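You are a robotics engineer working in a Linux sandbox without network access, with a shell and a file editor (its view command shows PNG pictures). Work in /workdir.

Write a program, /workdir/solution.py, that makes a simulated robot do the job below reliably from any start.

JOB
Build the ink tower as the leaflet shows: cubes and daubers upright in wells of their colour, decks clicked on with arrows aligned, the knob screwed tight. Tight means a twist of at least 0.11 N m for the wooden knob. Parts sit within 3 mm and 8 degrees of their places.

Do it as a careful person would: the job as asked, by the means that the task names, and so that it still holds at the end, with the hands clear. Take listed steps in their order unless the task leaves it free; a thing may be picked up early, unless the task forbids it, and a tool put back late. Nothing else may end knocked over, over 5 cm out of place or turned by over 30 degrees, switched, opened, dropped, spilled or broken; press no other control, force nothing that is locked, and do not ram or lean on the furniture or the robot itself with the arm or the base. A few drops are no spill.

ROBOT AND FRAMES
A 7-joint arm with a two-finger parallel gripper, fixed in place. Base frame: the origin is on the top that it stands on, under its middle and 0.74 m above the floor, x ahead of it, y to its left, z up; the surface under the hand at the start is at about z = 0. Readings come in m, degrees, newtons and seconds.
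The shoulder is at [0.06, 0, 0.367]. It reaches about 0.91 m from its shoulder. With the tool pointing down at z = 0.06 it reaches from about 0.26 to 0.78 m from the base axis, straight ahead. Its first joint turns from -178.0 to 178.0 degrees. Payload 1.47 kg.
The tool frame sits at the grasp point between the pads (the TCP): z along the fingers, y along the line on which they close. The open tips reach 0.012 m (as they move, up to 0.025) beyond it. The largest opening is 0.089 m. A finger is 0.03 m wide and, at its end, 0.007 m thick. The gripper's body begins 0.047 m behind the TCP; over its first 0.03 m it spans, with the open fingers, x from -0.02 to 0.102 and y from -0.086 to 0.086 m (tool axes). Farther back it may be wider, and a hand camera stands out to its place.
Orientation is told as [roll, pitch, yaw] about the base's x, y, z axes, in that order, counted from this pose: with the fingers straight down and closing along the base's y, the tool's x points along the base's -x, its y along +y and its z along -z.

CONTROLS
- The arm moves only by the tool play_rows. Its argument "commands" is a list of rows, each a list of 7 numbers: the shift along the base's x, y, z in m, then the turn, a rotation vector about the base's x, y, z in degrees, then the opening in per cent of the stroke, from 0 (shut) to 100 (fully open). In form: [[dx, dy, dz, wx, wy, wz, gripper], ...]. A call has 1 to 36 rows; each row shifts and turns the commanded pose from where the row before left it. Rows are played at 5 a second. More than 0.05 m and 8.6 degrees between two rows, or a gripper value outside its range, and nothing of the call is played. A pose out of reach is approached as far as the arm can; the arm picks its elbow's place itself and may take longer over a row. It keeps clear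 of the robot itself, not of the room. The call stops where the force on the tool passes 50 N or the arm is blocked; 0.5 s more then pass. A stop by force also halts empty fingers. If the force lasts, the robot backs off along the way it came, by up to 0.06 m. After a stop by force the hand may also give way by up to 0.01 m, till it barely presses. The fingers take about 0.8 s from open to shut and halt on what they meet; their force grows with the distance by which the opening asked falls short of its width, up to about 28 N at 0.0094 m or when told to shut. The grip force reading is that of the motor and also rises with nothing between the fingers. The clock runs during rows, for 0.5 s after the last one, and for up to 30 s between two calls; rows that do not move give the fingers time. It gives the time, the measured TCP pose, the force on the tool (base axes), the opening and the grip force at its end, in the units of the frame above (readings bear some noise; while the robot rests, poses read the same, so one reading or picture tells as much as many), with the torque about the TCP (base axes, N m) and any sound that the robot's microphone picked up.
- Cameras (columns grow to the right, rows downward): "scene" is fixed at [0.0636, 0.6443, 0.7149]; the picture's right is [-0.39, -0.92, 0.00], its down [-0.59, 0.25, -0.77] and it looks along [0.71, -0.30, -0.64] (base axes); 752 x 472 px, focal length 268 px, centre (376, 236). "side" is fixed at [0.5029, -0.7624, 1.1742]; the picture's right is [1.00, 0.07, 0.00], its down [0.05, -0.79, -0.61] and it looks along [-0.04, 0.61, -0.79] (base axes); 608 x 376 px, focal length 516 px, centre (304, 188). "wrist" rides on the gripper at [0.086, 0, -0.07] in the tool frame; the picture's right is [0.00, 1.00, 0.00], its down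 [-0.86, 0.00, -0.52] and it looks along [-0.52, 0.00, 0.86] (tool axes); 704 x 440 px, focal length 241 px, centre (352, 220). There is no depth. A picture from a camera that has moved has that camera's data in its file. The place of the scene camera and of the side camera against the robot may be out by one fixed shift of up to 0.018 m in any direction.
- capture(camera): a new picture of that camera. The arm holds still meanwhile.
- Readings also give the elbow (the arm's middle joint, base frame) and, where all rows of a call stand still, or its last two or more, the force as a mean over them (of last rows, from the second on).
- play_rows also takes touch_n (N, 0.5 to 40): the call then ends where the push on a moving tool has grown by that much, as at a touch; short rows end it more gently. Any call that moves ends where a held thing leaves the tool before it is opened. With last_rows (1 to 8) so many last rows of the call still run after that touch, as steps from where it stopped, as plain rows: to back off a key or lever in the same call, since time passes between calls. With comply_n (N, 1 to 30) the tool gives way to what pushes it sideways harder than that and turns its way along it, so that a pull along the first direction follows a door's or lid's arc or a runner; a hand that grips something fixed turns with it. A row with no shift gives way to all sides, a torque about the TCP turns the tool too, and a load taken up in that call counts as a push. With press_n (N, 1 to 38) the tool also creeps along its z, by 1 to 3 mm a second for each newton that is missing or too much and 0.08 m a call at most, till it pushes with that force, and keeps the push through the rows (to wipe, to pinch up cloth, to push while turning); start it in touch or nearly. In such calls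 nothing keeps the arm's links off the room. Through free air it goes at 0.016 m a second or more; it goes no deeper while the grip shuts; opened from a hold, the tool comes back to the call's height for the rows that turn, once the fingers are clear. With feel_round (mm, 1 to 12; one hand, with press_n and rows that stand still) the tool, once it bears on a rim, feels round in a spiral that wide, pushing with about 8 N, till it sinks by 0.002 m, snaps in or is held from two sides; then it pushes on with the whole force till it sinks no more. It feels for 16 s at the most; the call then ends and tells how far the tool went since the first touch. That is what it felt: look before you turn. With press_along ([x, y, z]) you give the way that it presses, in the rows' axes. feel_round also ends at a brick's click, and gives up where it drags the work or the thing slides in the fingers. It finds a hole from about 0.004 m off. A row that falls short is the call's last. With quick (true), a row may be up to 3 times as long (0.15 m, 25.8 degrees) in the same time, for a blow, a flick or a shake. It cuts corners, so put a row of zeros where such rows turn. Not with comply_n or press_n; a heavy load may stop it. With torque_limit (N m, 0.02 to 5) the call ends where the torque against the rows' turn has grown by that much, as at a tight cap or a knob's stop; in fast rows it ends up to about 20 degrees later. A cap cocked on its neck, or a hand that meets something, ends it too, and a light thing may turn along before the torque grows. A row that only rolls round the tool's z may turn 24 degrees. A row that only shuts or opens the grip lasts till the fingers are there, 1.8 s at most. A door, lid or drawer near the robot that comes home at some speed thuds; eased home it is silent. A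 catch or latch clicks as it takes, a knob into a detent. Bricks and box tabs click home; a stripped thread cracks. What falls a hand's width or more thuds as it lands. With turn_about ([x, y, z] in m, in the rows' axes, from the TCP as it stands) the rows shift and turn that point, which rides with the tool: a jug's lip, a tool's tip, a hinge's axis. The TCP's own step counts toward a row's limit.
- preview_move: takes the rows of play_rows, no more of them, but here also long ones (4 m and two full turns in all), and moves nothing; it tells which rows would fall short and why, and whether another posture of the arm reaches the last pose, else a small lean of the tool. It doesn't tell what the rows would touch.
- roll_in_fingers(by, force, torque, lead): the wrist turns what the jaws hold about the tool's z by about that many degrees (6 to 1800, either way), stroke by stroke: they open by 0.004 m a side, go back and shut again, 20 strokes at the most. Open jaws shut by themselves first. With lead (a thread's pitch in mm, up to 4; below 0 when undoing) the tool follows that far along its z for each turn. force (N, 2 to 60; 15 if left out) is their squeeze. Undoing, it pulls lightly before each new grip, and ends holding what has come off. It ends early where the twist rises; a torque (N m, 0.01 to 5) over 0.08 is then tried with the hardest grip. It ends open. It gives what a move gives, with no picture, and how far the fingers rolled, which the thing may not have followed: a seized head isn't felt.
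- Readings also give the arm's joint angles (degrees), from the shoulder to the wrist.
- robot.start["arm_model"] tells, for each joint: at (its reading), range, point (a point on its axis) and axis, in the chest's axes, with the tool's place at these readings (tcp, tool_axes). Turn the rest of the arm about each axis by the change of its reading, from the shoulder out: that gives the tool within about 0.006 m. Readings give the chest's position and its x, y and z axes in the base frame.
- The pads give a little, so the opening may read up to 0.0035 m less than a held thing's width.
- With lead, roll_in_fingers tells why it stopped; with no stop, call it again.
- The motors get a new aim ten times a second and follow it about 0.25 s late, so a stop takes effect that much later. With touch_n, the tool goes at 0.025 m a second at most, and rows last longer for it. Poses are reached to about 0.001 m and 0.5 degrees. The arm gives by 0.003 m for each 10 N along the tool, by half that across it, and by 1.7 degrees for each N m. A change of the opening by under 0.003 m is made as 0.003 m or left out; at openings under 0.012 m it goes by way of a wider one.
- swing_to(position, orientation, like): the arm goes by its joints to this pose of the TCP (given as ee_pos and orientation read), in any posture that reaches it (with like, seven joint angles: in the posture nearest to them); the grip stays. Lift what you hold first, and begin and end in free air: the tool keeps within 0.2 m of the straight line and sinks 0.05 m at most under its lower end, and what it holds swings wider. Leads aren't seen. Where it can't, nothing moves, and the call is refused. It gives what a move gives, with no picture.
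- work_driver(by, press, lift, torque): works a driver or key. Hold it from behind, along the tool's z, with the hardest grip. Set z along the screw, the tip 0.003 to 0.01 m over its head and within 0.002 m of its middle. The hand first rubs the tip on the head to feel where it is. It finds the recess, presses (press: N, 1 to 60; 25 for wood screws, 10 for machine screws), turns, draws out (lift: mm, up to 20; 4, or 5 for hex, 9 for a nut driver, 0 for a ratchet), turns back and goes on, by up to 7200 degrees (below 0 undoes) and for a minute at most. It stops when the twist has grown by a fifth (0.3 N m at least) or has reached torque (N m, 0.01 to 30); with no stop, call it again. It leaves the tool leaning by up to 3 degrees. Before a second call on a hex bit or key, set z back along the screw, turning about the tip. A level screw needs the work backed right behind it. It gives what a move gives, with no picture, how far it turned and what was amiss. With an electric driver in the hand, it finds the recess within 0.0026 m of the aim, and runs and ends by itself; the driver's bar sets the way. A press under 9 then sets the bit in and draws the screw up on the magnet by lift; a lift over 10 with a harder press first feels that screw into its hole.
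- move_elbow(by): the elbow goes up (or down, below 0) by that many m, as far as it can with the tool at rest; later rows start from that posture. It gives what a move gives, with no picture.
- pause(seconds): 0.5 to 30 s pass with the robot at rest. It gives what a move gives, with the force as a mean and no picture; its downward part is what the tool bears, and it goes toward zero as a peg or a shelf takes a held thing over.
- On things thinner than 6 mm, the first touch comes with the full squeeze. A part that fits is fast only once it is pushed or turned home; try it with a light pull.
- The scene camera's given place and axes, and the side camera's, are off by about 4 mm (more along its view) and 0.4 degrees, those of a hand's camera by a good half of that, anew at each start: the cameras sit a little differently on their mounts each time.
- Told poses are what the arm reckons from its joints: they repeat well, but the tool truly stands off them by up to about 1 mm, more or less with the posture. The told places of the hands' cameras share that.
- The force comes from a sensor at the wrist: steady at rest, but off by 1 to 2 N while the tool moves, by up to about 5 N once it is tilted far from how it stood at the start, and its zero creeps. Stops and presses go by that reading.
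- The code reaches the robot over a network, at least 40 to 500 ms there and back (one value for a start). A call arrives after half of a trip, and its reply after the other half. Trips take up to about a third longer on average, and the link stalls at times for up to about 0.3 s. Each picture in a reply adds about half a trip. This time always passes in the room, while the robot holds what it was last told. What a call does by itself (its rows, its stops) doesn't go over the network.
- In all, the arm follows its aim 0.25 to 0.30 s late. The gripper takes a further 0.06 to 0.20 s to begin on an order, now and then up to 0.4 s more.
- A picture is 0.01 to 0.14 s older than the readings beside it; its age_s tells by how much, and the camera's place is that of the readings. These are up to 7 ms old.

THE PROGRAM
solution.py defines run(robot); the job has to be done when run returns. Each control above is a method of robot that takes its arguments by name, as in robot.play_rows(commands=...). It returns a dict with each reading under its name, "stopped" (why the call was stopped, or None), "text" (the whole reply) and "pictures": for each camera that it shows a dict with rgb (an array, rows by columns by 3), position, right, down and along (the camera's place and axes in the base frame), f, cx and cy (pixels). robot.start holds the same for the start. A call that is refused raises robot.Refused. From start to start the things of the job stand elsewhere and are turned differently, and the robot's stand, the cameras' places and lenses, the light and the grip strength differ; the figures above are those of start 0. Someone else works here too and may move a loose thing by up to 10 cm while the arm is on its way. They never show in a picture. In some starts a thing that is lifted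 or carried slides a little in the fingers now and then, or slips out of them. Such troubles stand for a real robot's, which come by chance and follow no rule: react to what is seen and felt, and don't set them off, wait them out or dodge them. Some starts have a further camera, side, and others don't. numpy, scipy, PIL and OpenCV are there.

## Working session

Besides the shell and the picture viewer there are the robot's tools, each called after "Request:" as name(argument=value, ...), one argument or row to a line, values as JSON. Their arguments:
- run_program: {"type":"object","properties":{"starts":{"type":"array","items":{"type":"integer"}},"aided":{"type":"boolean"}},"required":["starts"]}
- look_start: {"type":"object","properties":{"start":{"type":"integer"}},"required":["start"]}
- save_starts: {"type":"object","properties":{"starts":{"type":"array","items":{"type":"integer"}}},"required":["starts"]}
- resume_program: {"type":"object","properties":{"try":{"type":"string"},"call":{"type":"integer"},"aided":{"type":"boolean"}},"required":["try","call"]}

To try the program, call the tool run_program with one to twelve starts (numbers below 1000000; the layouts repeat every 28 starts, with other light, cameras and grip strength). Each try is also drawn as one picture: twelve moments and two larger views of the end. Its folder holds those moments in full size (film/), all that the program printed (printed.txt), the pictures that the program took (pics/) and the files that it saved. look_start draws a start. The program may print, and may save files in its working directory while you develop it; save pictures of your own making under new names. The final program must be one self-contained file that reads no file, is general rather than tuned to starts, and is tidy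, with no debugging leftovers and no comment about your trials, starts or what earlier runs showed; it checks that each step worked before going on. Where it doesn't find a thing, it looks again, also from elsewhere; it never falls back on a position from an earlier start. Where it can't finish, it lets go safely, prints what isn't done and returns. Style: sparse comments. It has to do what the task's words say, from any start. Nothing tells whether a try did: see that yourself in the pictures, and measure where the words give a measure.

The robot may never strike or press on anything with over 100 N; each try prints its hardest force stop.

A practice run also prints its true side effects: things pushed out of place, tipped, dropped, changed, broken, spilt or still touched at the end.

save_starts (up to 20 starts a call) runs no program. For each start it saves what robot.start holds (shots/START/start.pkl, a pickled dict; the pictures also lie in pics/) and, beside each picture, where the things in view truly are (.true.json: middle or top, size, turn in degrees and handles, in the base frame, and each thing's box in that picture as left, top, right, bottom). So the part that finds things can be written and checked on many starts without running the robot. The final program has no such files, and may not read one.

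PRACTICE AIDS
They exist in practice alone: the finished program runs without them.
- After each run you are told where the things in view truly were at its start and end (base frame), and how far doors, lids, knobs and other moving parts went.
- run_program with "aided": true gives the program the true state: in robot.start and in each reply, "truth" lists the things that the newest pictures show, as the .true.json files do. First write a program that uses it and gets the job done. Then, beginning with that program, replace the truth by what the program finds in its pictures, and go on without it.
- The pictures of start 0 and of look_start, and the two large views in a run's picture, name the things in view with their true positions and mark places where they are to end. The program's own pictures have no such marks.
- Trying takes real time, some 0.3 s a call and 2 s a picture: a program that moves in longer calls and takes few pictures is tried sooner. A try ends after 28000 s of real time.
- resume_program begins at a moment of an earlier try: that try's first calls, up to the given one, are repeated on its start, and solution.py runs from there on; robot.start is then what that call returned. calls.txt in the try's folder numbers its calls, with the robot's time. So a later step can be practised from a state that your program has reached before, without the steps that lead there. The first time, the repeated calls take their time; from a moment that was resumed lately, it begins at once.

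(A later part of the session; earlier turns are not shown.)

Request:
run_program(
  starts=[291,292,293,294,295,296,297,298,299,300,301,303],
)

```text
start 291: the program ran to its end; ended at 1124 s after 505 calls; force stops 0; side effects: none; picture: runs/031_start291/film.png
truly, at the start (base frame, m): tower base middle [0.264, 0.118, 0.03], turned 37.0 degrees; sealed pink cube middle [0.628, 0.007, 0.011], turned 49.0 degrees; sealed orange cube middle [0.31, -0.035, 0.011], turned -33.0 degrees; sealed red cube middle [0.615, 0.304, 0.011], turned 54.0 degrees; sealed purple cube middle [0.491, -0.098, 0.011], turned 7.0 degrees; sealed yellow cube middle [0.712, 0.318, 0.011], turned 131.0 degrees; sealed green cube middle [0.21, -0.188, 0.011], turned -1.0 degrees; sealed teal cube middle [0.685, 0.086, 0.011], turned 166.0 degrees; sealed blue cube middle [0.207, -0.089, 0.011], turned 153.0 degrees; pink dauber middle [0.541, -0.047, 0.02], turned -123.0 degrees; red dauber middle [0.487, 0.064, 0.02], turned -57.0 degrees; green dauber middle [0.329, -0.312, 0.02], turned -124.0 degrees; blue dauber middle [0.787, 0.134, 0.02], turned 13.0 degrees; cube deck middle [0.495, 0.214, 0.025], turned -62.0 degrees; dauber deck middle [0.408, -0.167, 0.033], turned -59.0 degrees; wooden knob middle [0.564, 0.083, 0.015], turned -154.0 degrees
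truly, at the end (base frame, m): tower base middle [0.31, 0.13, 0.03], turned 37.0 degrees; sealed pink cube middle [0.304, 0.09, 0.026], turned 37.0 degrees; sealed orange cube middle [0.35, 0.124, 0.026], turned 37.0 degrees; sealed red cube middle [0.317, 0.17, 0.026], turned -143.0 degrees; sealed purple cube middle [0.27, 0.136, 0.026], turned 37.0 degrees; sealed yellow cube middle [0.304, 0.09, 0.067], turned -144.0 degrees; sealed green cube middle [0.351, 0.124, 0.067], turned 36.0 degrees; sealed teal cube middle [0.317, 0.17, 0.067], turned 36.0 degrees; sealed blue cube middle [0.27, 0.136, 0.067], turned 126.0 degrees; pink dauber middle [0.305, 0.09, 0.117], turned 33.0 degrees; red dauber middle [0.351, 0.124, 0.117], turned 39.0 degrees; green dauber middle [0.317, 0.17, 0.117], turned 78.0 degrees; blue dauber middle [0.27, 0.136, 0.117], turned 112.0 degrees; cube deck middle [0.31, 0.13, 0.076], turned 36.0 degrees; dauber deck middle [0.31, 0.13, 0.125], turned 36.0 degrees; wooden knob middle [0.31, 0.13, 0.164], turned -88.0 degrees
Trouble: the blue dauber slipped out of the fingers
The tower is built and its knob is tight.

start 292: the program ran to its end; ended at 1338 s after 605 calls; force stops 0; side effects: none; picture: runs/031_start292/film.png
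truly, at the start (base frame, m): tower base middle [0.361, 0.109, 0.03], turned 11.0 degrees; sealed pink cube middle [0.075, 0.428, 0.011], turned 175.0 degrees; sealed orange cube middle [0.533, 0.163, 0.011], turned 71.0 degrees; sealed red cube middle [0.017, 0.479, 0.011], turned -110.0 degrees; sealed purple cube middle [0.173, 0.088, 0.011], turned 95.0 degrees; sealed yellow cube middle [0.273, 0.222, 0.011], turned -140.0 degrees; sealed green cube middle [0.608, 0.291, 0.011], turned -106.0 degrees; sealed teal cube middle [0.017, 0.259, 0.011], turned 138.0 degrees; sealed blue cube middle [0.502, 0.007, 0.011], turned -112.0 degrees; pink dauber middle [0.779, 0.271, 0.02], turned -2.0 degrees; red dauber middle [-0.125, 0.284, 0.02], turned 170.0 degrees; green dauber middle [0.595, 0.16, 0.02], turned 114.0 degrees; blue dauber middle [0.263, 0.298, 0.02], turned -68.0 degrees; cube deck middle [0.132, 0.29, 0.025], turned -49.0 degrees; dauber deck middle [0.401, 0.281, 0.033], turned 71.0 degrees; wooden knob middle [0.631, 0.41, 0.015], turned 14.0 degrees
truly, at the end (base frame, m): tower base middle [0.361, 0.109, 0.03], turned 11.0 degrees; sealed pink cube middle [0.338, 0.076, 0.026], turned 101.0 degrees; sealed orange cube middle [0.396, 0.086, 0.026], turned 11.0 degrees; sealed red cube middle [0.384, 0.143, 0.026], turned 11.0 degrees; sealed purple cube middle [0.327, 0.132, 0.026], turned 11.0 degrees; sealed yellow cube middle [0.339, 0.075, 0.067], turned -169.0 degrees; sealed green cube middle [0.395, 0.086, 0.067], turned -79.0 degrees; sealed teal cube middle [0.385, 0.144, 0.067], turned -79.0 degrees; sealed blue cube middle [0.327, 0.132, 0.067], turned 101.0 degrees; pink dauber middle [0.339, 0.075, 0.117], turned 11.0 degrees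; red dauber middle [0.396, 0.087, 0.117], turned -149.0 degrees; green dauber middle [0.384, 0.144, 0.117], turned -102.0 degrees; blue dauber middle [0.327, 0.132, 0.117], turned -27.0 degrees; cube deck middle [0.361, 0.109, 0.076], turned 11.0 degrees; dauber deck middle [0.361, 0.109, 0.125], turned 11.0 degrees; wooden knob middle [0.361, 0.109, 0.164], turned 55.0 degrees
Trouble: the green cube slipped out of the fingers
Trouble: the teal cube slipped out of the fingers
Trouble: the green dauber slipped out of the fingers
The tower is built and its knob is tight.

start 293: the program ran to its end; ended at 1107 s after 469 calls; force stops 0; side effects: none; picture: runs/031_start293/film.png
truly, at the start (base frame, m): tower base middle [0.394, 0.256, 0.03], turned 79.0 degrees; sealed pink cube middle [0.427, 0.613, 0.011], turned -79.0 degrees; sealed orange cube middle [0.265, -0.083, 0.011], turned -25.0 degrees; sealed red cube middle [0.356, 0.674, 0.011], turned 129.0 degrees; sealed purple cube middle [0.127, 0.229, 0.011], turned -64.0 degrees; sealed yellow cube middle [0.188, 0.466, 0.011], turned -28.0 degrees; sealed green cube middle [0.528, -0.004, 0.011], turned -20.0 degrees; sealed teal cube middle [0.326, 0.555, 0.011], turned -100.0 degrees; sealed blue cube middle [0.266, 0.186, 0.011], turned -83.0 degrees; pink dauber middle [0.26, 0.097, 0.02], turned -90.0 degrees; red dauber middle [0.117, 0.484, 0.02], turned 164.0 degrees; green dauber middle [0.17, 0.138, 0.02], turned -55.0 degrees; blue dauber middle [0.208, 0.545, 0.02], turned 160.0 degrees; cube deck middle [0.394, 0.435, 0.025], turned 94.0 degrees; dauber deck middle [0.348, 0.04, 0.033], turned 173.0 degrees; wooden knob middle [0.226, 0.285, 0.015], turned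 151.0 degrees
truly, at the end (base frame, m): tower base middle [0.394, 0.256, 0.03], turned 79.0 degrees; sealed pink cube middle [0.416, 0.222, 0.026], turned -101.0 degrees; sealed orange cube middle [0.428, 0.279, 0.026], turned 168.0 degrees; sealed red cube middle [0.371, 0.29, 0.026], turned -101.0 degrees; sealed purple cube middle [0.36, 0.233, 0.026], turned -11.0 degrees; sealed yellow cube middle [0.417, 0.222, 0.067], turned 79.0 degrees; sealed green cube middle [0.428, 0.279, 0.067], turned -102.0 degrees; sealed teal cube middle [0.37, 0.29, 0.067], turned 79.0 degrees; sealed blue cube middle [0.36, 0.234, 0.067], turned -101.0 degrees; pink dauber middle [0.416, 0.222, 0.117], turned 139.0 degrees; red dauber middle [0.427, 0.279, 0.117], turned -148.0 degrees; green dauber middle [0.372, 0.29, 0.117], turned -97.0 degrees; blue dauber middle [0.36, 0.234, 0.117], turned 177.0 degrees; cube deck middle [0.394, 0.256, 0.076], turned 79.0 degrees; dauber deck middle [0.394, 0.256, 0.125], turned 79.0 degrees; wooden knob middle [0.394, 0.256, 0.164], turned 140.0 degrees
Trouble: the fingers did not get a proper hold of the purple cube
The tower is built and its knob is tight.

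start 294: the program ran to its end; ended at 1141 s after 477 calls; force stops 0; side effects: none; picture: runs/031_start294/film.png
truly, at the start (base frame, m): tower base middle [0.257, -0.267, 0.03], turned -88.0 degrees; sealed pink cube middle [0.369, 0.166, 0.011], turned -122.0 degrees; sealed orange cube middle [0.092, -0.457, 0.011], turned 69.0 degrees; sealed red cube middle [0.502, 0.015, 0.011], turned 0.0 degrees; sealed purple cube middle [0.373, 0.092, 0.011], turned 88.0 degrees; sealed yellow cube middle [0.273, -0.006, 0.011], turned 61.0 degrees; sealed green cube middle [0.098, -0.573, 0.011], turned 20.0 degrees; sealed teal cube middle [0.181, -0.092, 0.011], turned -95.0 degrees; sealed blue cube middle [0.436, -0.53, 0.011], turned 32.0 degrees; pink dauber middle [0.29, -0.415, 0.02], turned 62.0 degrees; red dauber middle [0.303, -0.13, 0.02], turned 20.0 degrees; green dauber middle [0.328, -0.379, 0.02], turned -8.0 degrees; blue dauber middle [0.378, 0.01, 0.02], turned 110.0 degrees; cube deck middle [0.398, -0.101, 0.025], turned -176.0 degrees; dauber deck middle [0.329, -0.51, 0.033], turned 155.0 degrees; wooden knob middle [0.083, -0.243, 0.015], turned 81.0 degrees
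truly, at the end (base frame, m): tower base middle [0.257, -0.267, 0.03], turned -88.0 degrees; sealed pink cube middle [0.227, -0.239, 0.026], turned 92.0 degrees; sealed orange cube middle [0.229, -0.298, 0.026], turned -88.0 degrees; sealed red cube middle [0.287, -0.295, 0.026], turned 92.0 degrees; sealed purple cube middle [0.284, -0.237, 0.026], turned 2.0 degrees; sealed yellow cube middle [0.227, -0.24, 0.067], turned 92.0 degrees; sealed green cube middle [0.229, -0.298, 0.067], turned 92.0 degrees; sealed teal cube middle [0.287, -0.295, 0.067], turned -178.0 degrees; sealed blue cube middle [0.284, -0.237, 0.067], turned 2.0 degrees; pink dauber middle [0.227, -0.24, 0.117], turned 125.0 degrees; red dauber middle [0.229, -0.297, 0.117], turned 76.0 degrees; green dauber middle [0.287, -0.295, 0.117], turned 83.0 degrees; blue dauber middle [0.285, -0.237, 0.117], turned 115.0 degrees; cube deck middle [0.257, -0.267, 0.076], turned -88.0 degrees; dauber deck middle [0.257, -0.267, 0.125], turned -88.0 degrees; wooden knob middle [0.257, -0.267, 0.164], turned -157.0 degrees
Trouble: the views of the tower base disagree
Trouble: the orange cube slipped out of the fingers
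Trouble: the teal cube slipped out of the fingers
The tower is built and its knob is tight.

start 295: the program ran to its end; ended at 1087 s after 472 calls; force stops 0; side effects: none; picture: runs/031_start295/film.png
truly, at the start (base frame, m): tower base middle [0.312, 0.368, 0.03], turned 177.0 degrees; sealed pink cube middle [0.295, 0.587, 0.011], turned -126.0 degrees; sealed orange cube middle [0.37, 0.21, 0.011], turned -86.0 degrees; sealed red cube middle [0.388, 0.734, 0.011], turned 161.0 degrees; sealed purple cube middle [0.489, 0.693, 0.011], turned -4.0 degrees; sealed yellow cube middle [0.205, 0.741, 0.011], turned -14.0 degrees; sealed green cube middle [0.506, 0.125, 0.011], turned 27.0 degrees; sealed teal cube middle [0.203, 0.405, 0.011], turned 90.0 degrees; sealed blue cube middle [0.233, -0.033, 0.011], turned 144.0 degrees; pink dauber middle [0.255, 0.082, 0.02], turned -149.0 degrees; red dauber middle [0.316, 0.518, 0.02], turned 45.0 degrees; green dauber middle [0.383, 0.162, 0.02], turned -150.0 degrees; blue dauber middle [0.246, 0.529, 0.02], turned -172.0 degrees; cube deck middle [0.428, 0.5, 0.025], turned -90.0 degrees; dauber deck middle [0.069, 0.3, 0.033], turned 101.0 degrees; wooden knob middle [0.204, 0.468, 0.015], turned 145.0 degrees
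truly, at the end (base frame, m): tower base middle [0.312, 0.368, 0.03], turned 177.0 degrees; sealed pink cube middle [0.343, 0.395, 0.026], turned -3.0 degrees; sealed orange cube middle [0.285, 0.398, 0.026], turned -93.0 degrees; sealed red cube middle [0.282, 0.341, 0.026], turned 177.0 degrees; sealed purple cube middle [0.34, 0.338, 0.026], turned 177.0 degrees; sealed yellow cube middle [0.342, 0.396, 0.067], turned 177.0 degrees; sealed green cube middle [0.285, 0.398, 0.067], turned -3.0 degrees; sealed teal cube middle [0.282, 0.341, 0.067], turned -3.0 degrees; sealed blue cube middle [0.34, 0.338, 0.067], turned -93.0 degrees; pink dauber middle [0.342, 0.396, 0.117], turned -2.0 degrees; red dauber middle [0.285, 0.399, 0.117], turned 163.0 degrees; green dauber middle [0.282, 0.341, 0.117], turned -64.0 degrees; blue dauber middle [0.34, 0.338, 0.117], turned -86.0 degrees; cube deck middle [0.312, 0.368, 0.076], turned 177.0 degrees; dauber deck middle [0.312, 0.368, 0.125], turned 177.0 degrees; wooden knob middle [0.312, 0.368, 0.164], turned 112.0 degrees
The tower is built and its knob is tight.

start 296: the program ran to its end; ended at 1024 s after 445 calls; force stops 0; side effects: none; picture: runs/031_start296/film.png
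truly, at the start (base frame, m): tower base middle [0.219, -0.227, 0.03], turned -83.0 degrees; sealed pink cube middle [0.338, 0.262, 0.011], turned 9.0 degrees; sealed orange cube middle [0.32, -0.435, 0.011], turned 176.0 degrees; sealed red cube middle [0.413, -0.005, 0.011], turned -123.0 degrees; sealed purple cube middle [0.416, 0.143, 0.011], turned 10.0 degrees; sealed yellow cube middle [0.345, 0.101, 0.011], turned -9.0 degrees; sealed green cube middle [0.365, -0.24, 0.011], turned 94.0 degrees; sealed teal cube middle [0.221, -0.071, 0.011], turned 85.0 degrees; sealed blue cube middle [0.277, -0.379, 0.011], turned -33.0 degrees; pink dauber middle [0.385, -0.526, 0.02], turned -21.0 degrees; red dauber middle [0.19, -0.019, 0.02], turned 178.0 degrees; green dauber middle [0.303, -0.544, 0.02], turned 174.0 degrees; blue dauber middle [0.275, 0.24, 0.02], turned 1.0 degrees; cube deck middle [0.374, -0.109, 0.025], turned -170.0 degrees; dauber deck middle [0.211, -0.649, 0.033], turned -127.0 degrees; wooden knob middle [0.184, -0.405, 0.015], turned -62.0 degrees
truly, at the end (base frame, m): tower base middle [0.219, -0.228, 0.03], turned -83.0 degrees; sealed pink cube middle [0.187, -0.203, 0.026], turned 7.0 degrees; sealed orange cube middle [0.193, -0.26, 0.026], turned -173.0 degrees; sealed red cube middle [0.251, -0.253, 0.026], turned 7.0 degrees; sealed purple cube middle [0.244, -0.196, 0.026], turned -83.0 degrees; sealed yellow cube middle [0.187, -0.203, 0.067], turned 7.0 degrees; sealed green cube middle [0.193, -0.26, 0.067], turned 97.0 degrees; sealed teal cube middle [0.25, -0.252, 0.067], turned -83.0 degrees; sealed blue cube middle [0.243, -0.196, 0.067], turned 7.0 degrees; pink dauber middle [0.187, -0.203, 0.117], turned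 106.0 degrees; red dauber middle [0.194, -0.259, 0.117], turned -146.0 degrees; green dauber middle [0.25, -0.252, 0.117], turned -58.0 degrees; blue dauber middle [0.244, -0.196, 0.117], turned -52.0 degrees; cube deck middle [0.219, -0.228, 0.076], turned -83.0 degrees; dauber deck middle [0.219, -0.228, 0.125], turned -83.0 degrees; wooden knob middle [0.219, -0.228, 0.164], turned 34.0 degrees
The tower is built and its knob is tight.

start 297: the program ran to its end; ended at 1316 s after 632 calls; force stops 0; side effects: none; picture: runs/031_start297/film.png
truly, at the start (base frame, m): tower base middle [0.22, -0.288, 0.03], turned -95.0 degrees; sealed pink cube middle [0.463, 0.022, 0.011], turned 124.0 degrees; sealed orange cube middle [0.029, -0.369, 0.011], turned 0.0 degrees; sealed red cube middle [0.221, -0.133, 0.011], turned 140.0 degrees; sealed purple cube middle [0.294, -0.152, 0.011], turned 17.0 degrees; sealed yellow cube middle [0.373, 0.03, 0.011], turned -130.0 degrees; sealed green cube middle [0.325, -0.496, 0.011], turned -161.0 degrees; sealed teal cube middle [0.306, 0.19, 0.011], turned 73.0 degrees; sealed blue cube middle [0.088, -0.37, 0.011], turned -172.0 degrees; pink dauber middle [0.257, -0.597, 0.02], turned -163.0 degrees; red dauber middle [0.218, -0.007, 0.02], turned -124.0 degrees; green dauber middle [0.437, -0.644, 0.02], turned 178.0 degrees; blue dauber middle [0.381, -0.216, 0.02], turned -142.0 degrees; cube deck middle [0.397, -0.094, 0.025], turned 70.0 degrees; dauber deck middle [0.411, -0.341, 0.033], turned 54.0 degrees; wooden knob middle [0.259, -0.423, 0.015], turned 136.0 degrees
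truly, at the end (base frame, m): tower base middle [0.22, -0.288, 0.03], turned -95.0 degrees; sealed pink cube middle [0.193, -0.257, 0.026], turned 175.0 degrees; sealed orange cube middle [0.189, -0.315, 0.026], turned 85.0 degrees; sealed red cube middle [0.247, -0.32, 0.026], turned -5.0 degrees; sealed purple cube middle [0.252, -0.262, 0.026], turned -5.0 degrees; sealed yellow cube middle [0.194, -0.258, 0.067], turned 85.0 degrees; sealed green cube middle [0.189, -0.315, 0.067], turned 175.0 degrees; sealed teal cube middle [0.247, -0.32, 0.067], turned -95.0 degrees; sealed blue cube middle [0.252, -0.263, 0.067], turned 85.0 degrees; pink dauber middle [0.194, -0.258, 0.117], turned -17.0 degrees; red dauber middle [0.189, -0.315, 0.117], turned -99.0 degrees; green dauber middle [0.246, -0.32, 0.117], turned 24.0 degrees; blue dauber middle [0.251, -0.263, 0.117], turned -154.0 degrees; cube deck middle [0.22, -0.288, 0.076], turned -95.0 degrees; dauber deck middle [0.22, -0.288, 0.125], turned -95.0 degrees; wooden knob middle [0.22, -0.288, 0.164], turned -168.0 degrees
Trouble: the pink cube slipped out of the fingers
Trouble: the cube deck has slid too far in the fingers
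Trouble: the teal cube slipped out of the fingers
Trouble: the knob is not tight yet
The tower is built and its knob is tight.

start 298: the program ran to its end; ended at 1028 s after 468 calls; force stops 0; side effects: none; picture: runs/031_start298/film.png
truly, at the start (base frame, m): tower base middle [0.286, -0.343, 0.03], turned -155.0 degrees; sealed pink cube middle [0.121, -0.308, 0.011], turned -125.0 degrees; sealed orange cube middle [0.057, -0.423, 0.011], turned 149.0 degrees; sealed red cube middle [0.209, 0.07, 0.011], turned -82.0 degrees; sealed purple cube middle [0.018, -0.306, 0.011], turned -40.0 degrees; sealed yellow cube middle [0.443, -0.024, 0.011], turned -121.0 degrees; sealed green cube middle [0.333, -0.638, 0.011], turned 121.0 degrees; sealed teal cube middle [0.27, 0.06, 0.011], turned -6.0 degrees; sealed blue cube middle [0.318, -0.711, 0.011], turned 72.0 degrees; pink dauber middle [0.132, -0.731, 0.02], turned -176.0 degrees; red dauber middle [0.473, 0.071, 0.02], turned 91.0 degrees; green dauber middle [0.383, -0.585, 0.02], turned -37.0 degrees; blue dauber middle [0.35, 0.023, 0.02], turned 163.0 degrees; cube deck middle [0.221, -0.097, 0.025], turned 118.0 degrees; dauber deck middle [0.261, -0.509, 0.033], turned -37.0 degrees; wooden knob middle [0.145, -0.636, 0.015], turned -125.0 degrees
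truly, at the end (base frame, m): tower base middle [0.286, -0.344, 0.03], turned -155.0 degrees; sealed pink cube middle [0.3, -0.306, 0.026], turned 25.0 degrees; sealed orange cube middle [0.248, -0.33, 0.026], turned -155.0 degrees; sealed red cube middle [0.272, -0.382, 0.026], turned -155.0 degrees; sealed purple cube middle [0.324, -0.358, 0.026], turned 25.0 degrees; sealed yellow cube middle [0.3, -0.305, 0.067], turned 115.0 degrees; sealed green cube middle [0.248, -0.33, 0.067], turned 115.0 degrees; sealed teal cube middle [0.272, -0.382, 0.067], turned -65.0 degrees; sealed blue cube middle [0.325, -0.358, 0.067], turned 115.0 degrees; pink dauber middle [0.3, -0.305, 0.117], turned 179.0 degrees; red dauber middle [0.248, -0.329, 0.117], turned 87.0 degrees; green dauber middle [0.272, -0.382, 0.117], turned 47.0 degrees; blue dauber middle [0.325, -0.358, 0.117], turned -142.0 degrees; cube deck middle [0.286, -0.344, 0.076], turned -155.0 degrees; dauber deck middle [0.286, -0.344, 0.125], turned -155.0 degrees; wooden knob middle [0.286, -0.344, 0.164], turned 20.0 degrees
The tower is built and its knob is tight.

start 299: the program ran to its end; ended at 1012 s after 473 calls; force stops 0; side effects: none; picture: runs/031_start299/film.png
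truly, at the start (base frame, m): tower base middle [0.157, -0.287, 0.03], turned -85.0 degrees; sealed pink cube middle [0.263, -0.195, 0.011], turned 175.0 degrees; sealed orange cube middle [0.189, -0.401, 0.011], turned -88.0 degrees; sealed red cube middle [0.528, 0.005, 0.011], turned -159.0 degrees; sealed purple cube middle [0.465, -0.005, 0.011], turned 62.0 degrees; sealed yellow cube middle [0.357, 0.149, 0.011], turned 132.0 degrees; sealed green cube middle [0.331, -0.283, 0.011], turned 42.0 degrees; sealed teal cube middle [0.259, -0.041, 0.011], turned -121.0 degrees; sealed blue cube middle [0.317, -0.64, 0.011], turned 116.0 degrees; pink dauber middle [0.211, -0.606, 0.02], turned -131.0 degrees; red dauber middle [0.172, -0.037, 0.02], turned 132.0 degrees; green dauber middle [-0.017, -0.565, 0.02], turned -69.0 degrees; blue dauber middle [0.335, 0.043, 0.02], turned -9.0 degrees; cube deck middle [0.356, -0.163, 0.025], turned -84.0 degrees; dauber deck middle [0.224, -0.746, 0.033], turned -119.0 degrees; wooden knob middle [0.135, -0.533, 0.015], turned -34.0 degrees
truly, at the end (base frame, m): tower base middle [0.157, -0.287, 0.03], turned -85.0 degrees; sealed pink cube middle [0.126, -0.26, 0.026], turned 6.0 degrees; sealed orange cube middle [0.131, -0.318, 0.026], turned -84.0 degrees; sealed red cube middle [0.188, -0.313, 0.026], turned -84.0 degrees; sealed purple cube middle [0.183, -0.255, 0.026], turned 6.0 degrees; sealed yellow cube middle [0.125, -0.261, 0.067], turned -174.0 degrees; sealed green cube middle [0.131, -0.318, 0.067], turned 6.0 degrees; sealed teal cube middle [0.188, -0.313, 0.067], turned 95.0 degrees; sealed blue cube middle [0.183, -0.255, 0.067], turned 96.0 degrees; pink dauber middle [0.125, -0.261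, 0.117], turned -95.0 degrees; red dauber middle [0.131, -0.318, 0.117], turned 168.0 degrees; green dauber middle [0.188, -0.313, 0.117], turned 88.0 degrees; blue dauber middle [0.183, -0.256, 0.117], turned -33.0 degrees; cube deck middle [0.157, -0.287, 0.076], turned -85.0 degrees; dauber deck middle [0.157, -0.287, 0.125], turned -84.0 degrees; wooden knob middle [0.157, -0.287, 0.164], turned -36.0 degrees
Trouble: the fingers did not get a proper hold of the knob
The tower is built and its knob is tight.

start 300: the program ran to its end; ended at 1211 s after 516 calls; force stops 0; side effects: none; picture: runs/031_start300/film.png
truly, at the start (base frame, m): tower base middle [0.337, 0.094, 0.03], turned -128.0 degrees; sealed pink cube middle [0.435, -0.036, 0.011], turned -119.0 degrees; sealed orange cube middle [0.051, -0.253, 0.011], turned -99.0 degrees; sealed red cube middle [0.804, 0.304, 0.011], turned 110.0 degrees; sealed purple cube middle [0.738, 0.113, 0.011], turned -39.0 degrees; sealed yellow cube middle [0.718, 0.303, 0.011], turned -27.0 degrees; sealed green cube middle [0.151, -0.211, 0.011], turned -137.0 degrees; sealed teal cube middle [0.479, 0.009, 0.011], turned 55.0 degrees; sealed blue cube middle [0.286, -0.169, 0.011], turned -14.0 degrees; pink dauber middle [0.393, -0.069, 0.02], turned -28.0 degrees; red dauber middle [0.769, 0.232, 0.02], turned -125.0 degrees; green dauber middle [0.171, -0.012, 0.02], turned -109.0 degrees; blue dauber middle [0.562, 0.301, 0.02], turned -150.0 degrees; cube deck middle [0.566, 0.099, 0.025], turned -120.0 degrees; dauber deck middle [0.394, -0.334, 0.033], turned -17.0 degrees; wooden knob middle [0.484, 0.155, 0.015], turned -122.0 degrees
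truly, at the end (base frame, m): tower base middle [0.338, 0.094, 0.03], turned -128.0 degrees; sealed pink cube middle [0.333, 0.134, 0.026], turned 142.0 degrees; sealed orange cube middle [0.298, 0.089, 0.026], turned 52.0 degrees; sealed red cube middle [0.343, 0.054, 0.026], turned -128.0 degrees; sealed purple cube middle [0.378, 0.099, 0.026], turned -38.0 degrees; sealed yellow cube middle [0.333, 0.134, 0.067], turned 142.0 degrees; sealed green cube middle [0.297, 0.089, 0.067], turned -128.0 degrees; sealed teal cube middle [0.343, 0.053, 0.067], turned -128.0 degrees; sealed blue cube middle [0.378, 0.099, 0.067], turned 52.0 degrees; pink dauber middle [0.333, 0.134, 0.117], turned -35.0 degrees; red dauber middle [0.297, 0.089, 0.117], turned -104.0 degrees; green dauber middle [0.343, 0.053, 0.117], turned -29.0 degrees; blue dauber middle [0.378, 0.099, 0.117], turned -68.0 degrees; cube deck middle [0.338, 0.094, 0.076], turned -128.0 degrees; dauber deck middle [0.338, 0.094, 0.125], turned -127.0 degrees; wooden knob middle [0.338, 0.094, 0.164], turned -130.0 degrees
Trouble: the fingers did not get a proper hold of the red cube
Trouble: the red cube slipped out of the fingers
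The tower is built and its knob is tight.

start 301: the program ran to its end; ended at 1096 s after 484 calls; force stops 0; side effects: none; picture: runs/031_start301/film.png
truly, at the start (base frame, m): tower base middle [0.143, -0.298, 0.03], turned -89.0 degrees; sealed pink cube middle [0.243, -0.271, 0.011], turned -102.0 degrees; sealed orange cube middle [0.291, -0.475, 0.011], turned 79.0 degrees; sealed red cube middle [0.314, -0.226, 0.011], turned 123.0 degrees; sealed purple cube middle [0.284, -0.152, 0.011], turned 162.0 degrees; sealed yellow cube middle [0.2, -0.086, 0.011], turned -86.0 degrees; sealed green cube middle [0.089, -0.581, 0.011], turned 92.0 degrees; sealed teal cube middle [0.392, -0.253, 0.011], turned 85.0 degrees; sealed blue cube middle [0.349, -0.435, 0.011], turned -41.0 degrees; pink dauber middle [0.225, -0.55, 0.02], turned 4.0 degrees; red dauber middle [0.132, -0.195, 0.02], turned 98.0 degrees; green dauber middle [0.236, -0.366, 0.02], turned 120.0 degrees; blue dauber middle [0.34, -0.116, 0.02], turned -45.0 degrees; cube deck middle [0.355, 0.12, 0.025], turned -27.0 degrees; dauber deck middle [0.249, -0.649, 0.033], turned 11.0 degrees; wooden knob middle [0.172, -0.451, 0.015], turned -1.0 degrees
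truly, at the end (base frame, m): tower base middle [0.144, -0.298, 0.03], turned -90.0 degrees; sealed pink cube middle [0.115, -0.27, 0.026], turned 90.0 degrees; sealed orange cube middle [0.116, -0.328, 0.026], turned -90.0 degrees; sealed red cube middle [0.173, -0.327, 0.026], turned -90.0 degrees; sealed purple cube middle [0.173, -0.269, 0.026], turned 90.0 degrees; sealed yellow cube middle [0.115, -0.27, 0.067], turned -90.0 degrees; sealed green cube middle [0.115, -0.327, 0.067], turned 90.0 degrees; sealed teal cube middle [0.173, -0.327, 0.067], turned -180.0 degrees; sealed blue cube middle [0.172, -0.269, 0.067], turned -90.0 degrees; pink dauber middle [0.115, -0.269, 0.117], turned 125.0 degrees; red dauber middle [0.115, -0.327, 0.117], turned 114.0 degrees; green dauber middle [0.172, -0.327, 0.117], turned -91.0 degrees; blue dauber middle [0.173, -0.27, 0.117], turned -47.0 degrees; cube deck middle [0.144, -0.298, 0.076], turned -90.0 degrees; dauber deck middle [0.144, -0.298, 0.125], turned -90.0 degrees; wooden knob middle [0.144, -0.298, 0.164], turned 34.0 degrees
Trouble: the fingers did not get a proper hold of the orange cube
The tower is built and its knob is tight.

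start 303: the program ran to its end; ended at 936 s after 457 calls; force stops 0; side effects: none; picture: runs/031_start303/film.png
truly, at the start (base frame, m): tower base middle [0.285, -0.34, 0.03], turned 0.0 degrees; sealed pink cube middle [0.247, 0.008, 0.011], turned 120.0 degrees; sealed orange cube middle [0.127, -0.536, 0.011], turned 112.0 degrees; sealed red cube middle [0.321, 0.171, 0.011], turned -25.0 degrees; sealed purple cube middle [0.081, -0.262, 0.011], turned -176.0 degrees; sealed yellow cube middle [0.308, 0.1, 0.011], turned 49.0 degrees; sealed green cube middle [0.215, -0.491, 0.011], turned 94.0 degrees; sealed teal cube middle [0.184, 0.181, 0.011], turned -7.0 degrees; sealed blue cube middle [0.121, -0.205, 0.011], turned 153.0 degrees; pink dauber middle [0.154, -0.409, 0.02], turned 135.0 degrees; red dauber middle [0.276, -0.076, 0.02], turned -175.0 degrees; green dauber middle [0.142, -0.486, 0.02], turned 33.0 degrees; blue dauber middle [0.071, -0.202, 0.02], turned 74.0 degrees; cube deck middle [0.277, -0.183, 0.025], turned 112.0 degrees; dauber deck middle [0.303, -0.63, 0.033], turned 82.0 degrees; wooden knob middle [0.058, -0.344, 0.015], turned -160.0 degrees
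truly, at the end (base frame, m): tower base middle [0.285, -0.34, 0.03], turned 0.0 degrees; sealed pink cube middle [0.256, -0.369, 0.026], turned -180.0 degrees; sealed orange cube middle [0.314, -0.369, 0.026], turned -90.0 degrees; sealed red cube middle [0.314, -0.311, 0.026], turned 90.0 degrees; sealed purple cube middle [0.256, -0.312, 0.026], turned -180.0 degrees; sealed yellow cube middle [0.256, -0.369, 0.067], turned -90.0 degrees; sealed green cube middle [0.314, -0.369, 0.067], turned -180.0 degrees; sealed teal cube middle [0.313, -0.311, 0.067], turned -90.0 degrees; sealed blue cube middle [0.256, -0.312, 0.067], turned -180.0 degrees; pink dauber middle [0.257, -0.369, 0.117], turned 14.0 degrees; red dauber middle [0.313, -0.369, 0.117], turned 5.0 degrees; green dauber middle [0.313, -0.311, 0.117], turned 93.0 degrees; blue dauber middle [0.256, -0.312, 0.117], turned 104.0 degrees; cube deck middle [0.285, -0.34, 0.076], turned 0.0 degrees; dauber deck middle [0.285, -0.34, 0.125], turned 0.0 degrees; wooden knob middle [0.285, -0.34, 0.164], turned -130.0 degrees
The tower is built and its knob is tight.
```

```bash
cd /workdir; cat src/e_scene.py
```

```text
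# ---------------------------------------------------------------- the things on the table

# width: between the fingers; hold: the heights between which the part has that width; tips: the
# fingertips' height in an upright grip; depth: how far the part sinks into its place;
# repeat: its symmetry in degrees, 0 if it is round; rests: the leans at which it can lie on
# the table; inks: the colours it comes in.
Kind = namedtuple('Kind', 'name width hold tips depth repeat rests inks')
CUBE = Kind('cube', 0.032, (0.002, 0.019), 0.0085, 0.006, 90, (0, 90, 180), INKS)
DAUBER = Kind('dauber', 0.0177, (0.002, 0.029), 0.013, 0.009, 0, (0, 90, 180), ['pink', 'red', 'green', 'blue'])
KNOB = Kind('knob', 0.03, (0.014, 0.025), 0.012, 0.009, 0, (0, 65, 90, 180), ['wood'])
DECK = Kind('deck', 0.018, (0.015, 0.04), 0.02, 0.008, 360, (0,), None)


def yaw_of(t):
    """The heading of a standing or a fallen part."""
    return heading(t[:3, 2 if abs(t[2, 2]) < 0.7 else 0])


class Part:
    """A part, its pose if known, and the place in the tower where it belongs."""

    def __init__(self, name, kind, model, place=None):
        self.name, self.kind, self.model, self.place = name, kind, model, place
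        self.is_deck = kind.name == 'deck'
        self.pose = self.last_seen = None
        self.tumbled = self.examined = False

    def lose(self):
        """From now on it may lie in any way."""
        self.pose, self.tumbled = None, True

    def middle(self):
        return apply(self.pose, self.model.centre)

    def facing(self, v, ends=True):
        """Normals of the faces that lie nearest to these directions, in the part's frame."""
        side = v * (1, 1, 0)
        if self.kind.repeat:
            side = side * (np.arange(3) == abs(side).argmax(-1)[..., None])
        normal = np.where(ends & (abs(v[..., 2:]) > norm(side)[..., None]), v * UP, side)
        return normal / (norm(normal)[..., None] + 1e-12)

    def upper_face(self, up):
        """For directions of the vertical in the part's frame: what they become once it is let go."""
        leans = np.radians(self.kind.rests)[:, None]
        rests = self.facing(up, False)[:, None] * np.sin(leans) + UP * np.cos(leans)
        return rests[np.arange(len(up)), (rests * up[:, None]).sum(-1).argmax(1)]

    def laid(self, rot, middle):
        """Rotations and middles, brought to rest on the table."""
        up = self.upper_face(rot[:, 2])
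        height = -(up @ (self.model.hull - self.model.centre).T).min(1)
        return align(np.einsum('nij,nj->ni', rot, up), UP) @ rot, np.c_[middle[:, :2], height]

    def settled(self, t):
        """The pose in which the part comes to rest if it is let go just over the table."""
        rot, middle = self.laid(t[None, :3, :3], apply(t, self.model.centre)[None])
        return pose(middle[0], rot[0]) @ pose(-self.model.centre)

    def core(self):
        """Points round what comes between the fingers."""
        ring = (rectangle if self.kind.repeat else circle)(self.kind.width / 2)
        return np.array([(x, y, z) for x, y in ring for z in (self.kind.hold if self.is_deck else (0, self.model.high[2]))])

    def patch(self):
        """Points where the pads can get a hold."""
        across = np.linspace(-0.4, 0.4, 5) * self.kind.width if self.kind.repeat else [0]
        return np.array([(x, y, z) for x in across for y in across for z in np.linspace(*self.kind.hold, 12)])

    def spheres(self):
        """Rows of x, y, z, radius that stand in for the part while it is carried."""
        low, high = self.model.low + 0.003, self.model.high - 0.003
        xs, ys = (np.linspace(low[k], high[k], int((high - low)[k] / 0.026) + 2) for k in (0, 1))
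        zs = (low[2], high[2]) if self.tumbled and not self.is_deck else low[2:]
        return np.array([(x, y, z, 0.003) for x in xs for y in ys for z in zs])


def tower_parts():
    """The base, and the other parts in the leaflet's order."""
    base = Part('tower base', DECK._replace(hold=(0.025, 0.05)), deck_model(['pink', 'orange', 'red', 'purple'], 15, 51, 59))
    middle = Part('cube deck', DECK, deck_model(['yellow', 'green', 'teal', 'blue'], 5, 41, 49), UP * 0.051)
    top = Part('dauber deck', DECK._replace(hold=(0.025, 0.055), tips=0.028), deck_model(DAUBER.inks, 5, 56, 66, True), UP * 0.092)
    knob = Part('knob', KNOB, knob_model(), UP * 0.149)
    parts = []
    for level, floor, kind, model, above in ((base, 0.015, CUBE, cube_model, middle), (middle, 0.056, CUBE, cube_model, top),
                                             (top, 0.097, DAUBER, dauber_model, knob)):
        parts += [Part(f'{ink} {kind.name}', kind, model(ink), np.r_[corner * WELL_PITCH, floor])
                  for ink, corner in zip(level.model.inks, CORNERS)] + [above]
    return base, parts


def find_leaflet(views):
    """The pose of the backdrop: a white board whose foot and sides border on bare table."""
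    cell = 0.005
    grid = SHOULDER * (1, 1, 0) + np.stack([*np.meshgrid(*[np.arange(-1, 1, cell)] * 2), np.zeros((400, 400))], -1)
    ground, raised = (np.float32(np.clip(sum(v.paleness(grid + UP * z) for v in views), -1, 1)) for z in (0, 0.03))
    near = np.stack(np.meshgrid(*[np.arange(-56, 57) * cell] * 2), -1)
    best = -np.inf, None
    for yaw in np.arange(0, 360, 2.0):
        back, side = np.moveaxis(near @ turn(2, yaw)[:2, :2], -1, 0)
        foot = np.sign(back) * (abs(back) < 0.025) * (abs(side) < 0.21)
        ends = np.sign(0.21 - abs(side)) * (abs(back - 0.016) < 0.015) * (abs(abs(side) - 0.21) < 0.05)
        score = sum(cv2.filter2D(layer, -1, np.float32(kernel / abs(kernel).sum()))
                    for layer, kernel in ((ground, foot), (raised, ends)))
        score[grid[..., :2] @ turn(2, yaw)[:2, 0] < 0.15] = -np.inf
        at = np.unravel_index(score.argmax(), score.shape)
        if score[at] > best[0]:
            best = score[at], pose(grid[at], turn(2, yaw) @ turn(0, 90))
    return best[1]


class Scene:
    """What is known to stand where."""

    def __init__(self):
        self.tower, self.parts = tower_parts()
        self.loose = list(self.parts)
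        self.stand = stand_model(), np.eye(4)
        self.backdrop = []
        self.table = np.zeros((0, 2))

    def bodies(self, *skip):
        return [(p.model, p.pose) for p in [self.tower] + self.loose
                if p.pose is not None and p not in skip] + self.backdrop

    def occluders(self, *skip):
        return self.bodies(*skip) + [self.stand]

    def missing(self):
        return [p for p in [self.tower] + self.loose if p.pose is None]

    def distance(self, points, *skip):
        """How far these points are from the known things, up to 0.1 m."""
        nearest = np.full(points.shape[:-1], 0.1)
        for model, t in self.bodies(*skip):
            near = norm(points - apply(t, model.centre)) < model.radius + 0.1
            if near.any():
                nearest[near] = np.minimum(nearest[near], model.distance(apply(inverse(t), points[near])))
        return nearest

    def table_spots(self, pitch):
        """Points just over the table, within the area in which the things were first seen."""
        hull = cv2.convexHull(np.float32(self.table))
        grid = np.stack(np.meshgrid(*[np.arange(-0.7, 0.7, pitch)] * 2), -1).reshape(-1, 2)
        return np.array([(x, y, 0.004) for x, y in grid if cv2.pointPolygonTest(hull, (x, y), True) > -0.01])

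    def build_in(self, part):
        self.loose.remove(part)
        self.tower.model = self.tower.model.plus(part.model, part.place)
        if part.is_deck:
            self.tower.kind = DECK._replace(hold=np.add(part.kind.hold, part.place[2]))

    def take_out(self, part):
        """Count a built-in part as loose again."""
        others = [p for p in self.parts if p not in self.loose and p is not part]
        self.tower.model, self.loose = tower_parts()[0].model, list(self.parts)
        for other in others:
            self.build_in(other)

    def without(self, *parts):
        """A copy of the scene to plan in."""
        scene = copy.copy(self)
        scene.tower, scene.loose = copy.copy(self.tower), [p for p in self.loose if p not in parts]
        return scene

    def at_turn_of(self, part):
        """The scene as it will be when a part is due."""
        scene = self.without()
        while scene.loose[0] is not part:
            scene.build_in(scene.loose[0])
        return scene

    def identify(self, part, view, poses, reach):
        """The best pose of a part near these, its likeness, and the share of its edges that show."""
        model, others = part.model, self.occluders(part)
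        score, t = view.match(model, poses, reach, others)
        if score is None or score < 0.3:
            return t, score, 0.0
        if part.is_deck and len(poses) > 1:
            t = view.match(model, [t @ pose(rot=turn(2, yaw)) for yaw in (-5, 0, 5)], 0.005, others)[1]
        t, share = view.fit(model, t, (5, 5, 0, 0, 0, 8 if part.kind.repeat else 0), others, reaches=(3, 2, 1.5))
        score = view.match(model, [t], 0, others)[0]
        if part.kind.inks and view.ink_at(model, t, others, part.kind.inks) != model.inks[0]:
            return t, 0.0, 0.0
        return t, score, share

    def vacant(self, part, t):
        """Whether a part could be there, given the other things."""
        middle = apply(t, part.model.centre) * (1, 1, 0) + UP * 0.004
        radius = min(part.model.high[0], 0.045) - 0.005
        return self.distance(middle[None], part)[0] > radius and stand_distance(middle) > radius

    def candidates(self, part, views):
        """Rated upright poses of a part, the rating being its likeness in the two best views."""
        deck, found, tried = part.is_deck, [], []
        others = self.occluders(part)
        seeds = [(view, point) for view in views for point in view.seeds(part.model, others, 2 if deck else 4)]
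        for view, point in sorted(seeds, key=lambda seed: norm(seed[0].camera[:3, 3] - seed[1])):
            if any(norm(point[:2] - p) < part.model.high[0] + 0.005 for p in tried):
                continue
            poses = [pose(point * (1, 1, 0), turn(2, yaw)) for yaw in range(0, part.kind.repeat or 1, 15)]
            t, score, share = self.identify(part, view, poses, 0.03 if deck else 0.015)
            if score is None or score < 0.55 or not self.vacant(part, t):
                continue
            tried.append(t[:2, 3])
            scores = [v.match(part.model, [t], 0.008, others)[0] for v in views
                      if v is not view and v.sees(part.model, t) > 0.7]
            second = max([s for s in scores if s is not None], default=score - 0.05)
            found.append(((score + second) / 2 + 0.15 * (share - 0.6), part, t))
        return found

    def find(self, parts, views):
        """Search whole pictures for standing parts, the large ones first."""
        found = []
        for kinds in (['deck'], ['cube'], ['dauber', 'knob']):
            rated = [c for p in parts if p.kind.name in kinds and not p.tumbled for c in self.candidates(p, views)]
            for rating, part, t in sorted(rated, key=lambda c: -c[0]):
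                if rating > (0.68 if kinds == ['deck'] else 0.7) and part not in found and self.vacant(part, t):
                    part.pose = part.last_seen = t
                    found.append(part)
                    LOG('      found', part.name, '%.2f' % rating, t[:3, 3]) if len(views) < 4 or rating < .8 else 0  #D

    def hunt(self, part, views, point, wanted):
        tower = self.tower
        things = [(p.model, p.pose) for p in [tower] + self.loose if p.pose is not None and p is not part]

        def allowed(points):
            over_tower = norm((points - tower.last_seen[:3, 3])[:, :2]) < 0.11
            ceiling = np.where(over_tower, tower.model.high[2] + 0.008, 0.025) + part.model.centre[2]
            return wanted(points) & (points[:, 2] < ceiling) & (norm(points - SHOULDER) < 1)

        return Hunt(part, views, things, self.backdrop + [self.stand], point, allowed, tower.last_seen @ pose(part.place))

    def likeness(self, part, t, views):
        scores = [view.match(part.model, [t], 0.003, self.occluders(part))[0] for view in views]
        return np.median([s for s in scores if s is not None] or [0])

    def glimpse(self, part, view, tried):
        """Where a picture seems to show a part in any pose, other than at these points; None if nowhere."""
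        def fresh(points):
            return np.all([norm((points - p)[:, :2]) > 0.03 for p in tried], 0)

        score, t = self.hunt(part, [view], view.ground(view.centre), fresh).best()
        LOG('      glimpse', part.name, apply(t, part.model.centre) * 1000, '%.4f %.2f' % (score, self.likeness(part, t, [view])))  #D
        return apply(t, part.model.centre) if score > 0 and self.likeness(part, t, [view]) > 0.55 else None

    def find_tumbled(self, part, views, point):
        """Work out how a part lies near a point: flat on the table, or propped on something."""
        hunt = self.hunt(part, views, point, lambda points: norm((points - point)[:, :2]) < 0.08)
        (flat_score, flat), (free_score, free) = hunt.best(flat=True), hunt.best()
        touches = self.distance(apply(free, part.model.edges[:, :3]), part).min() < 0.004
        propped = free_score > max(flat_score, 0) * (1.1 if touches else 2)
        t = free if propped else flat
        LOG('      hunt', part.name, len(views), 'flat %.4f %.0f free %.4f %.0f' % (flat_score, arc(flat[2, 2]), free_score, arc(free[2, 2])), propped, apply(t, part.model.centre) * 1000, 'like %.2f' % self.likeness(part, t, views))  #D
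        if max(flat_score, free_score) > 0 and self.likeness(part, t, views) > 0.6:
            part.tumbled, part.examined = propped or t[2, 2] < 0.9, True
            part.pose = part.last_seen = t

    def shows_empty_well(self, part, view):
        """Whether a picture is more like a built-in part's bare well than like the part."""
        scene, home = self.without(), self.tower.pose @ pose(part.place)
        scene.take_out(part)
        middle = apply(home, part.model.centre)
        hunt = scene.hunt(part, [view], middle, None)
        gain, size = hunt.evidence[0].rate(home[None, :3, :3], middle[None], *hunt.skin)[:, 0]
        LOG('   well', part.name, '%.2f' % (gain / (size + 1e-9)))  #D
        return gain < -0.35 * size

    def at_home(self, part):
        """Whether a part that was found askew sits in its place after all, or just over it."""
        off = inverse(self.tower.pose @ pose(part.place)) @ part.pose
        raised = part.kind.depth + 0.002 if part.kind is KNOB else 0.003
        return norm(off[:2, 3]) < 0.003 and -0.003 < off[2, 3] < raised and arc(off[2, 2]) < 8 \
            and abs(wrap(heading(off[:, 0]), part.kind.repeat or 1)) < 8

    def confirm(self, part, view, reach=0.008):
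        """Refine a part's pose: True if it shows there, False if it doesn't, None if out of sight."""
        if view.sees(part.model, part.pose) < 0.45:
            return None
        if part.tumbled:
            return bool(self.likeness(part, part.pose, [view]) > 0.5)
        t, score, share = self.identify(part, view, [part.pose], reach)
        LOG('      confirm', part.name, 'score %.2f share %.2f' % (score or -1, share), (t - part.pose)[:2, 3] * 1000) if (score or 0) + 0.4 * share < 0.95 else 0  #D
        if score is None:
            return None
        if score + 0.4 * share < 0.82:
            return part.examined and bool(self.likeness(part, part.pose, [view]) > 0.6)
        part.pose = part.last_seen = t
        return True

    def update(self, view, around, *skip):
        """Check the things near a point, and find those that are no longer where they were."""
        near = [p for p in [self.tower] + self.loose
                if p.pose is not None and p not in skip and norm(p.pose[:2, 3] - around[:2]) < 0.2]
        measured = self.tower.pose
        doubtful = [p for p in near if self.confirm(p, view) is False]
        self.find(doubtful + self.missing(), [view])
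        if measured is not None and norm((self.tower.pose - measured)[:3, 3]) < 0.005:
            self.tower.pose = measured
```

```bash
cd /workdir; grep -nE "survey|search|glimpse|hunt|==|confirm red|find|pick red" runs/030_start290/my.txt | head -50 | cut -c1-150; echo; cat runs/0[23]*/my.txt | grep -E "^ +hunt" | awk '{s=($6>$9)?$6:$9; print s, $0}' | sort -n | head -40 | cut -c1-140
```

```text
6:survey [0.48 0.22] 48.00000000000001 ['red cube']
14:   search red cube ['red cube']
15:      glimpse red cube [ 23.27 763.75  18.93] 0.0000 0.00
19:   search red cube ['red cube']
20:      glimpse red cube [486.95 -12.11  31.78] 0.0000 0.00
22:   search red cube ['red cube']
23:      glimpse red cube [635.16  78.07  29.58] 0.0000 -0.17
25:   search red cube ['red cube']
26:      glimpse red cube [ 927.35 -283.56   35.44] 0.0010 0.79
31:      hunt red cube 2 flat 0.0000 90 free 0.0017 89 True [ 895.27 -356.42   33.1 ] like 0.78
32:== pink cube call 36 time 92.2
72:== orange cube call 69 time 155.1
102:== red cube call 90 time 189.5
108:      hunt red cube 2 flat 0.0001 90 free 0.0017 94 True [ 916.8  -279.5    32.65] like 0.29
110:   search red cube ['red cube']
111:      glimpse red cube [ 911.18 -402.36   35.46] 0.0012 0.83
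116:      hunt red cube 2 flat 0.0000 90 free 0.0006 99 True [ 921.28 -323.01   31.4 ] like 0.76
121:      hunt red cube 2 flat 0.0010 90 free 0.0017 96 False [ 958.44 -253.45   16.  ] like 0.35
123:   search red cube ['red cube']
124:      glimpse red cube [ 895.36 -346.54   34.62] 0.0013 0.80
129:      hunt red cube 2 flat 0.0007 90 free 0.0022 92 True [ 918.44 -269.96   30.43] like 0.31
131:   search red cube ['red cube']
132:      glimpse red cube [376.71 -51.44  19.5 ] 0.0000 0.67
142:      hunt red cube 4 flat -0.0024 180 free 0.0000 150 False [354.5  -36.89  10.48] like 0.72
144:   search red cube ['red cube']
145:      glimpse red cube [ 86.19 228.62  19.98] 0.0004 0.96
151:      hunt red cube 4 flat 0.0214 0 free 0.0212 2 False [ 63.24 251.82  10.47] like 0.95
152:   pick red cube cost 225 [-76. -25.] [-6.81 28.33 85.  ] aside
176:      hunt red cube 4 flat 0.0482 0 free 0.0478 1 False [120.79 340.13  10.47] like 0.96
177:   pick red cube cost 4 [ 3. -0.] [ 0.  0. 90.] 
204:== purple cube call 198 time 406.8
234:== cube deck call 221 time 442.5
272:== yellow cube call 248 time 499.0
300:== green cube call 269 time 536.6
332:== teal cube call 292 time 574.6
363:== blue cube call 315 time 614.1
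394:== dauber deck call 338 time 651.5
427:== pink dauber call 361 time 698.0
456:== red dauber call 382 time 734.7
457:   pick red dauber cost 12 [-120.    0.] [ 0.  0. 90.] 
485:== green dauber call 404 time 772.3
515:== blue dauber call 426 time 811.8
542:== knob call 446 time 847.9

-inf       hunt cube deck 2 flat -inf 0 free -inf 97 False [316.47 538.29  24.5 ] like 0.11
-inf       hunt cube deck 2 flat -inf 0 free -inf 97 False [317.37 538.58  24.5 ] like 0.10
-inf       hunt pink cube 2 flat -inf 90 free -inf 63 False [ 359.15 -549.12   16.  ] like 0.07
0       hunt knob 4 flat 0.0502 0 free 0.0502 0 False [ 362.24 -421.75   14.48] like 0.86
0.0000       hunt cube deck 4 flat -0.1469 0 free 0.0000 36 False [ 579.04 -450.06   24.5 ] like 0.32
0.0000       hunt cube deck 4 flat -0.1697 0 free 0.0000 36 False [ 589.63 -441.     24.5 ] like 0.31
0.0000       hunt dauber deck 2 flat -0.0682 0 free 0.0000 55 False [-230.2  -597.85   33.  ] like 0.10
0.0000       hunt dauber deck 4 flat -0.1596 0 free 0.0000 36 False [-127.44 -616.28   33.  ] like 0.06
0.0000       hunt dauber deck 4 flat -0.1856 0 free 0.0000 60 False [  59.3  -596.94   33.  ] like 0.03
0.0000       hunt dauber deck 4 flat -0.2054 0 free 0.0000 36 False [-139.11 -371.65   33.  ] like 0.03
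0.0000       hunt dauber deck 4 flat -0.2161 0 free 0.0000 54 False [359.77 389.71  33.  ] like -0.00
0.0000       hunt dauber deck 4 flat -0.2163 0 free 0.0000 54 False [377.84 392.19  33.  ] like 0.00
0.0000       hunt dauber deck 4 flat 0.0000 0 free 0.0000 29 False [ 48.86 115.39  33.  ] like 0.00
0.0000       hunt pink cube 4 flat -0.0087 90 free 0.0000 21 False [ 174.87 -439.3    16.  ] like 0.80
0.0000       hunt pink dauber 4 flat -0.0048 90 free 0.0000 28 False [421.67  16.75   8.81] like 0.53
0.0000       hunt pink dauber 4 flat -0.0064 90 free 0.0000 114 False [ 119.7  -293.24    8.74] like 0.59
0.0000       hunt red cube 4 flat -0.0024 180 free 0.0000 150 False [354.5  -36.89  10.48] like 0.72
0.0000       hunt yellow cube 4 flat -0.0333 0 free 0.0000 20 False [ 72.7  438.16  10.47] like 0.45
0.0006       hunt red cube 2 flat 0.0000 90 free 0.0006 99 True [ 921.28 -323.01   31.4 ] like 0.76
0.0017       hunt red cube 2 flat 0.0000 90 free 0.0017 89 True [ 895.27 -356.42   33.1 ] like 0.78
0.0017       hunt red cube 2 flat 0.0001 90 free 0.0017 94 True [ 916.8  -279.5    32.65] like 0.29
0.0017       hunt red cube 2 flat 0.0010 90 free 0.0017 96 False [ 958.44 -253.45   16.  ] like 0.35
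0.0022       hunt red cube 2 flat 0.0007 90 free 0.0022 92 True [ 918.44 -269.96   30.43] like 0.31
0.0114       hunt pink cube 4 flat 0.0114 90 free 0.0112 87 False [ 174.57 -439.46   16.  ] like 0.83
0.0184       hunt blue cube 4 flat 0.0009 180 free 0.0184 11 True [360.57 234.09  46.42] like 0.90
0.0199       hunt green dauber 4 flat 0.0000 90 free 0.0199 6 True [ 321.51 -285.02  116.15] like 0.97
0.0210       hunt yellow cube 4 flat 0.0032 180 free 0.0210 25 True [338.82  73.36  50.22] like 0.69
0.0214       hunt red cube 4 flat 0.0214 0 free 0.0212 2 False [ 63.24 251.82  10.47] like 0.95
0.0251       hunt green dauber 4 flat 0.0251 0 free 0.0247 2 False [ 319.49 -419.43   20.  ] like 0.91
0.0259       hunt pink cube 4 flat 0.0177 0 free 0.0259 1 True [ 120.29 -273.47   25.13] like 0.88
0.0264       hunt teal cube 4 flat 0.0041 180 free 0.0264 1 True [ 287.81 -294.75   66.47] like 0.96
0.0268       hunt blue dauber 4 flat 0.0268 0 free 0.0267 2 False [335.03 202.68  20.  ] like 0.92
0.0272       hunt green dauber 4 flat 0.0272 0 free 0.0271 1 False [ 319.82 -419.05   20.  ] like 0.91
0.0279       hunt purple cube 4 flat 0.0105 0 free 0.0279 1 True [ 251.99 -261.59   25.96] like 0.95
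0.0280       hunt red cube 2 flat 0.0279 0 free 0.0280 2 False [ 17.7  479.31  10.47] like 0.96
0.0284       hunt red cube 4 flat 0.0121 0 free 0.0284 12 True [ 191.27 -315.28   28.74] like 0.95
0.0286       hunt blue dauber 4 flat 0.0283 0 free 0.0286 5 False [ 322.65 -265.05   20.  ] like 0.91
0.0286       hunt green dauber 4 flat 0.0286 0 free 0.0286 2 False [ 319.78 -381.24   20.  ] like 0.91
0.0286       hunt yellow cube 4 flat 0.0280 0 free 0.0286 3 False [532.44 -65.26  10.47] like 0.87
0.0289       hunt red cube 4 flat 0.0100 0 free 0.0289 14 True [ 197.03 -315.04   28.75] like 0.95
```

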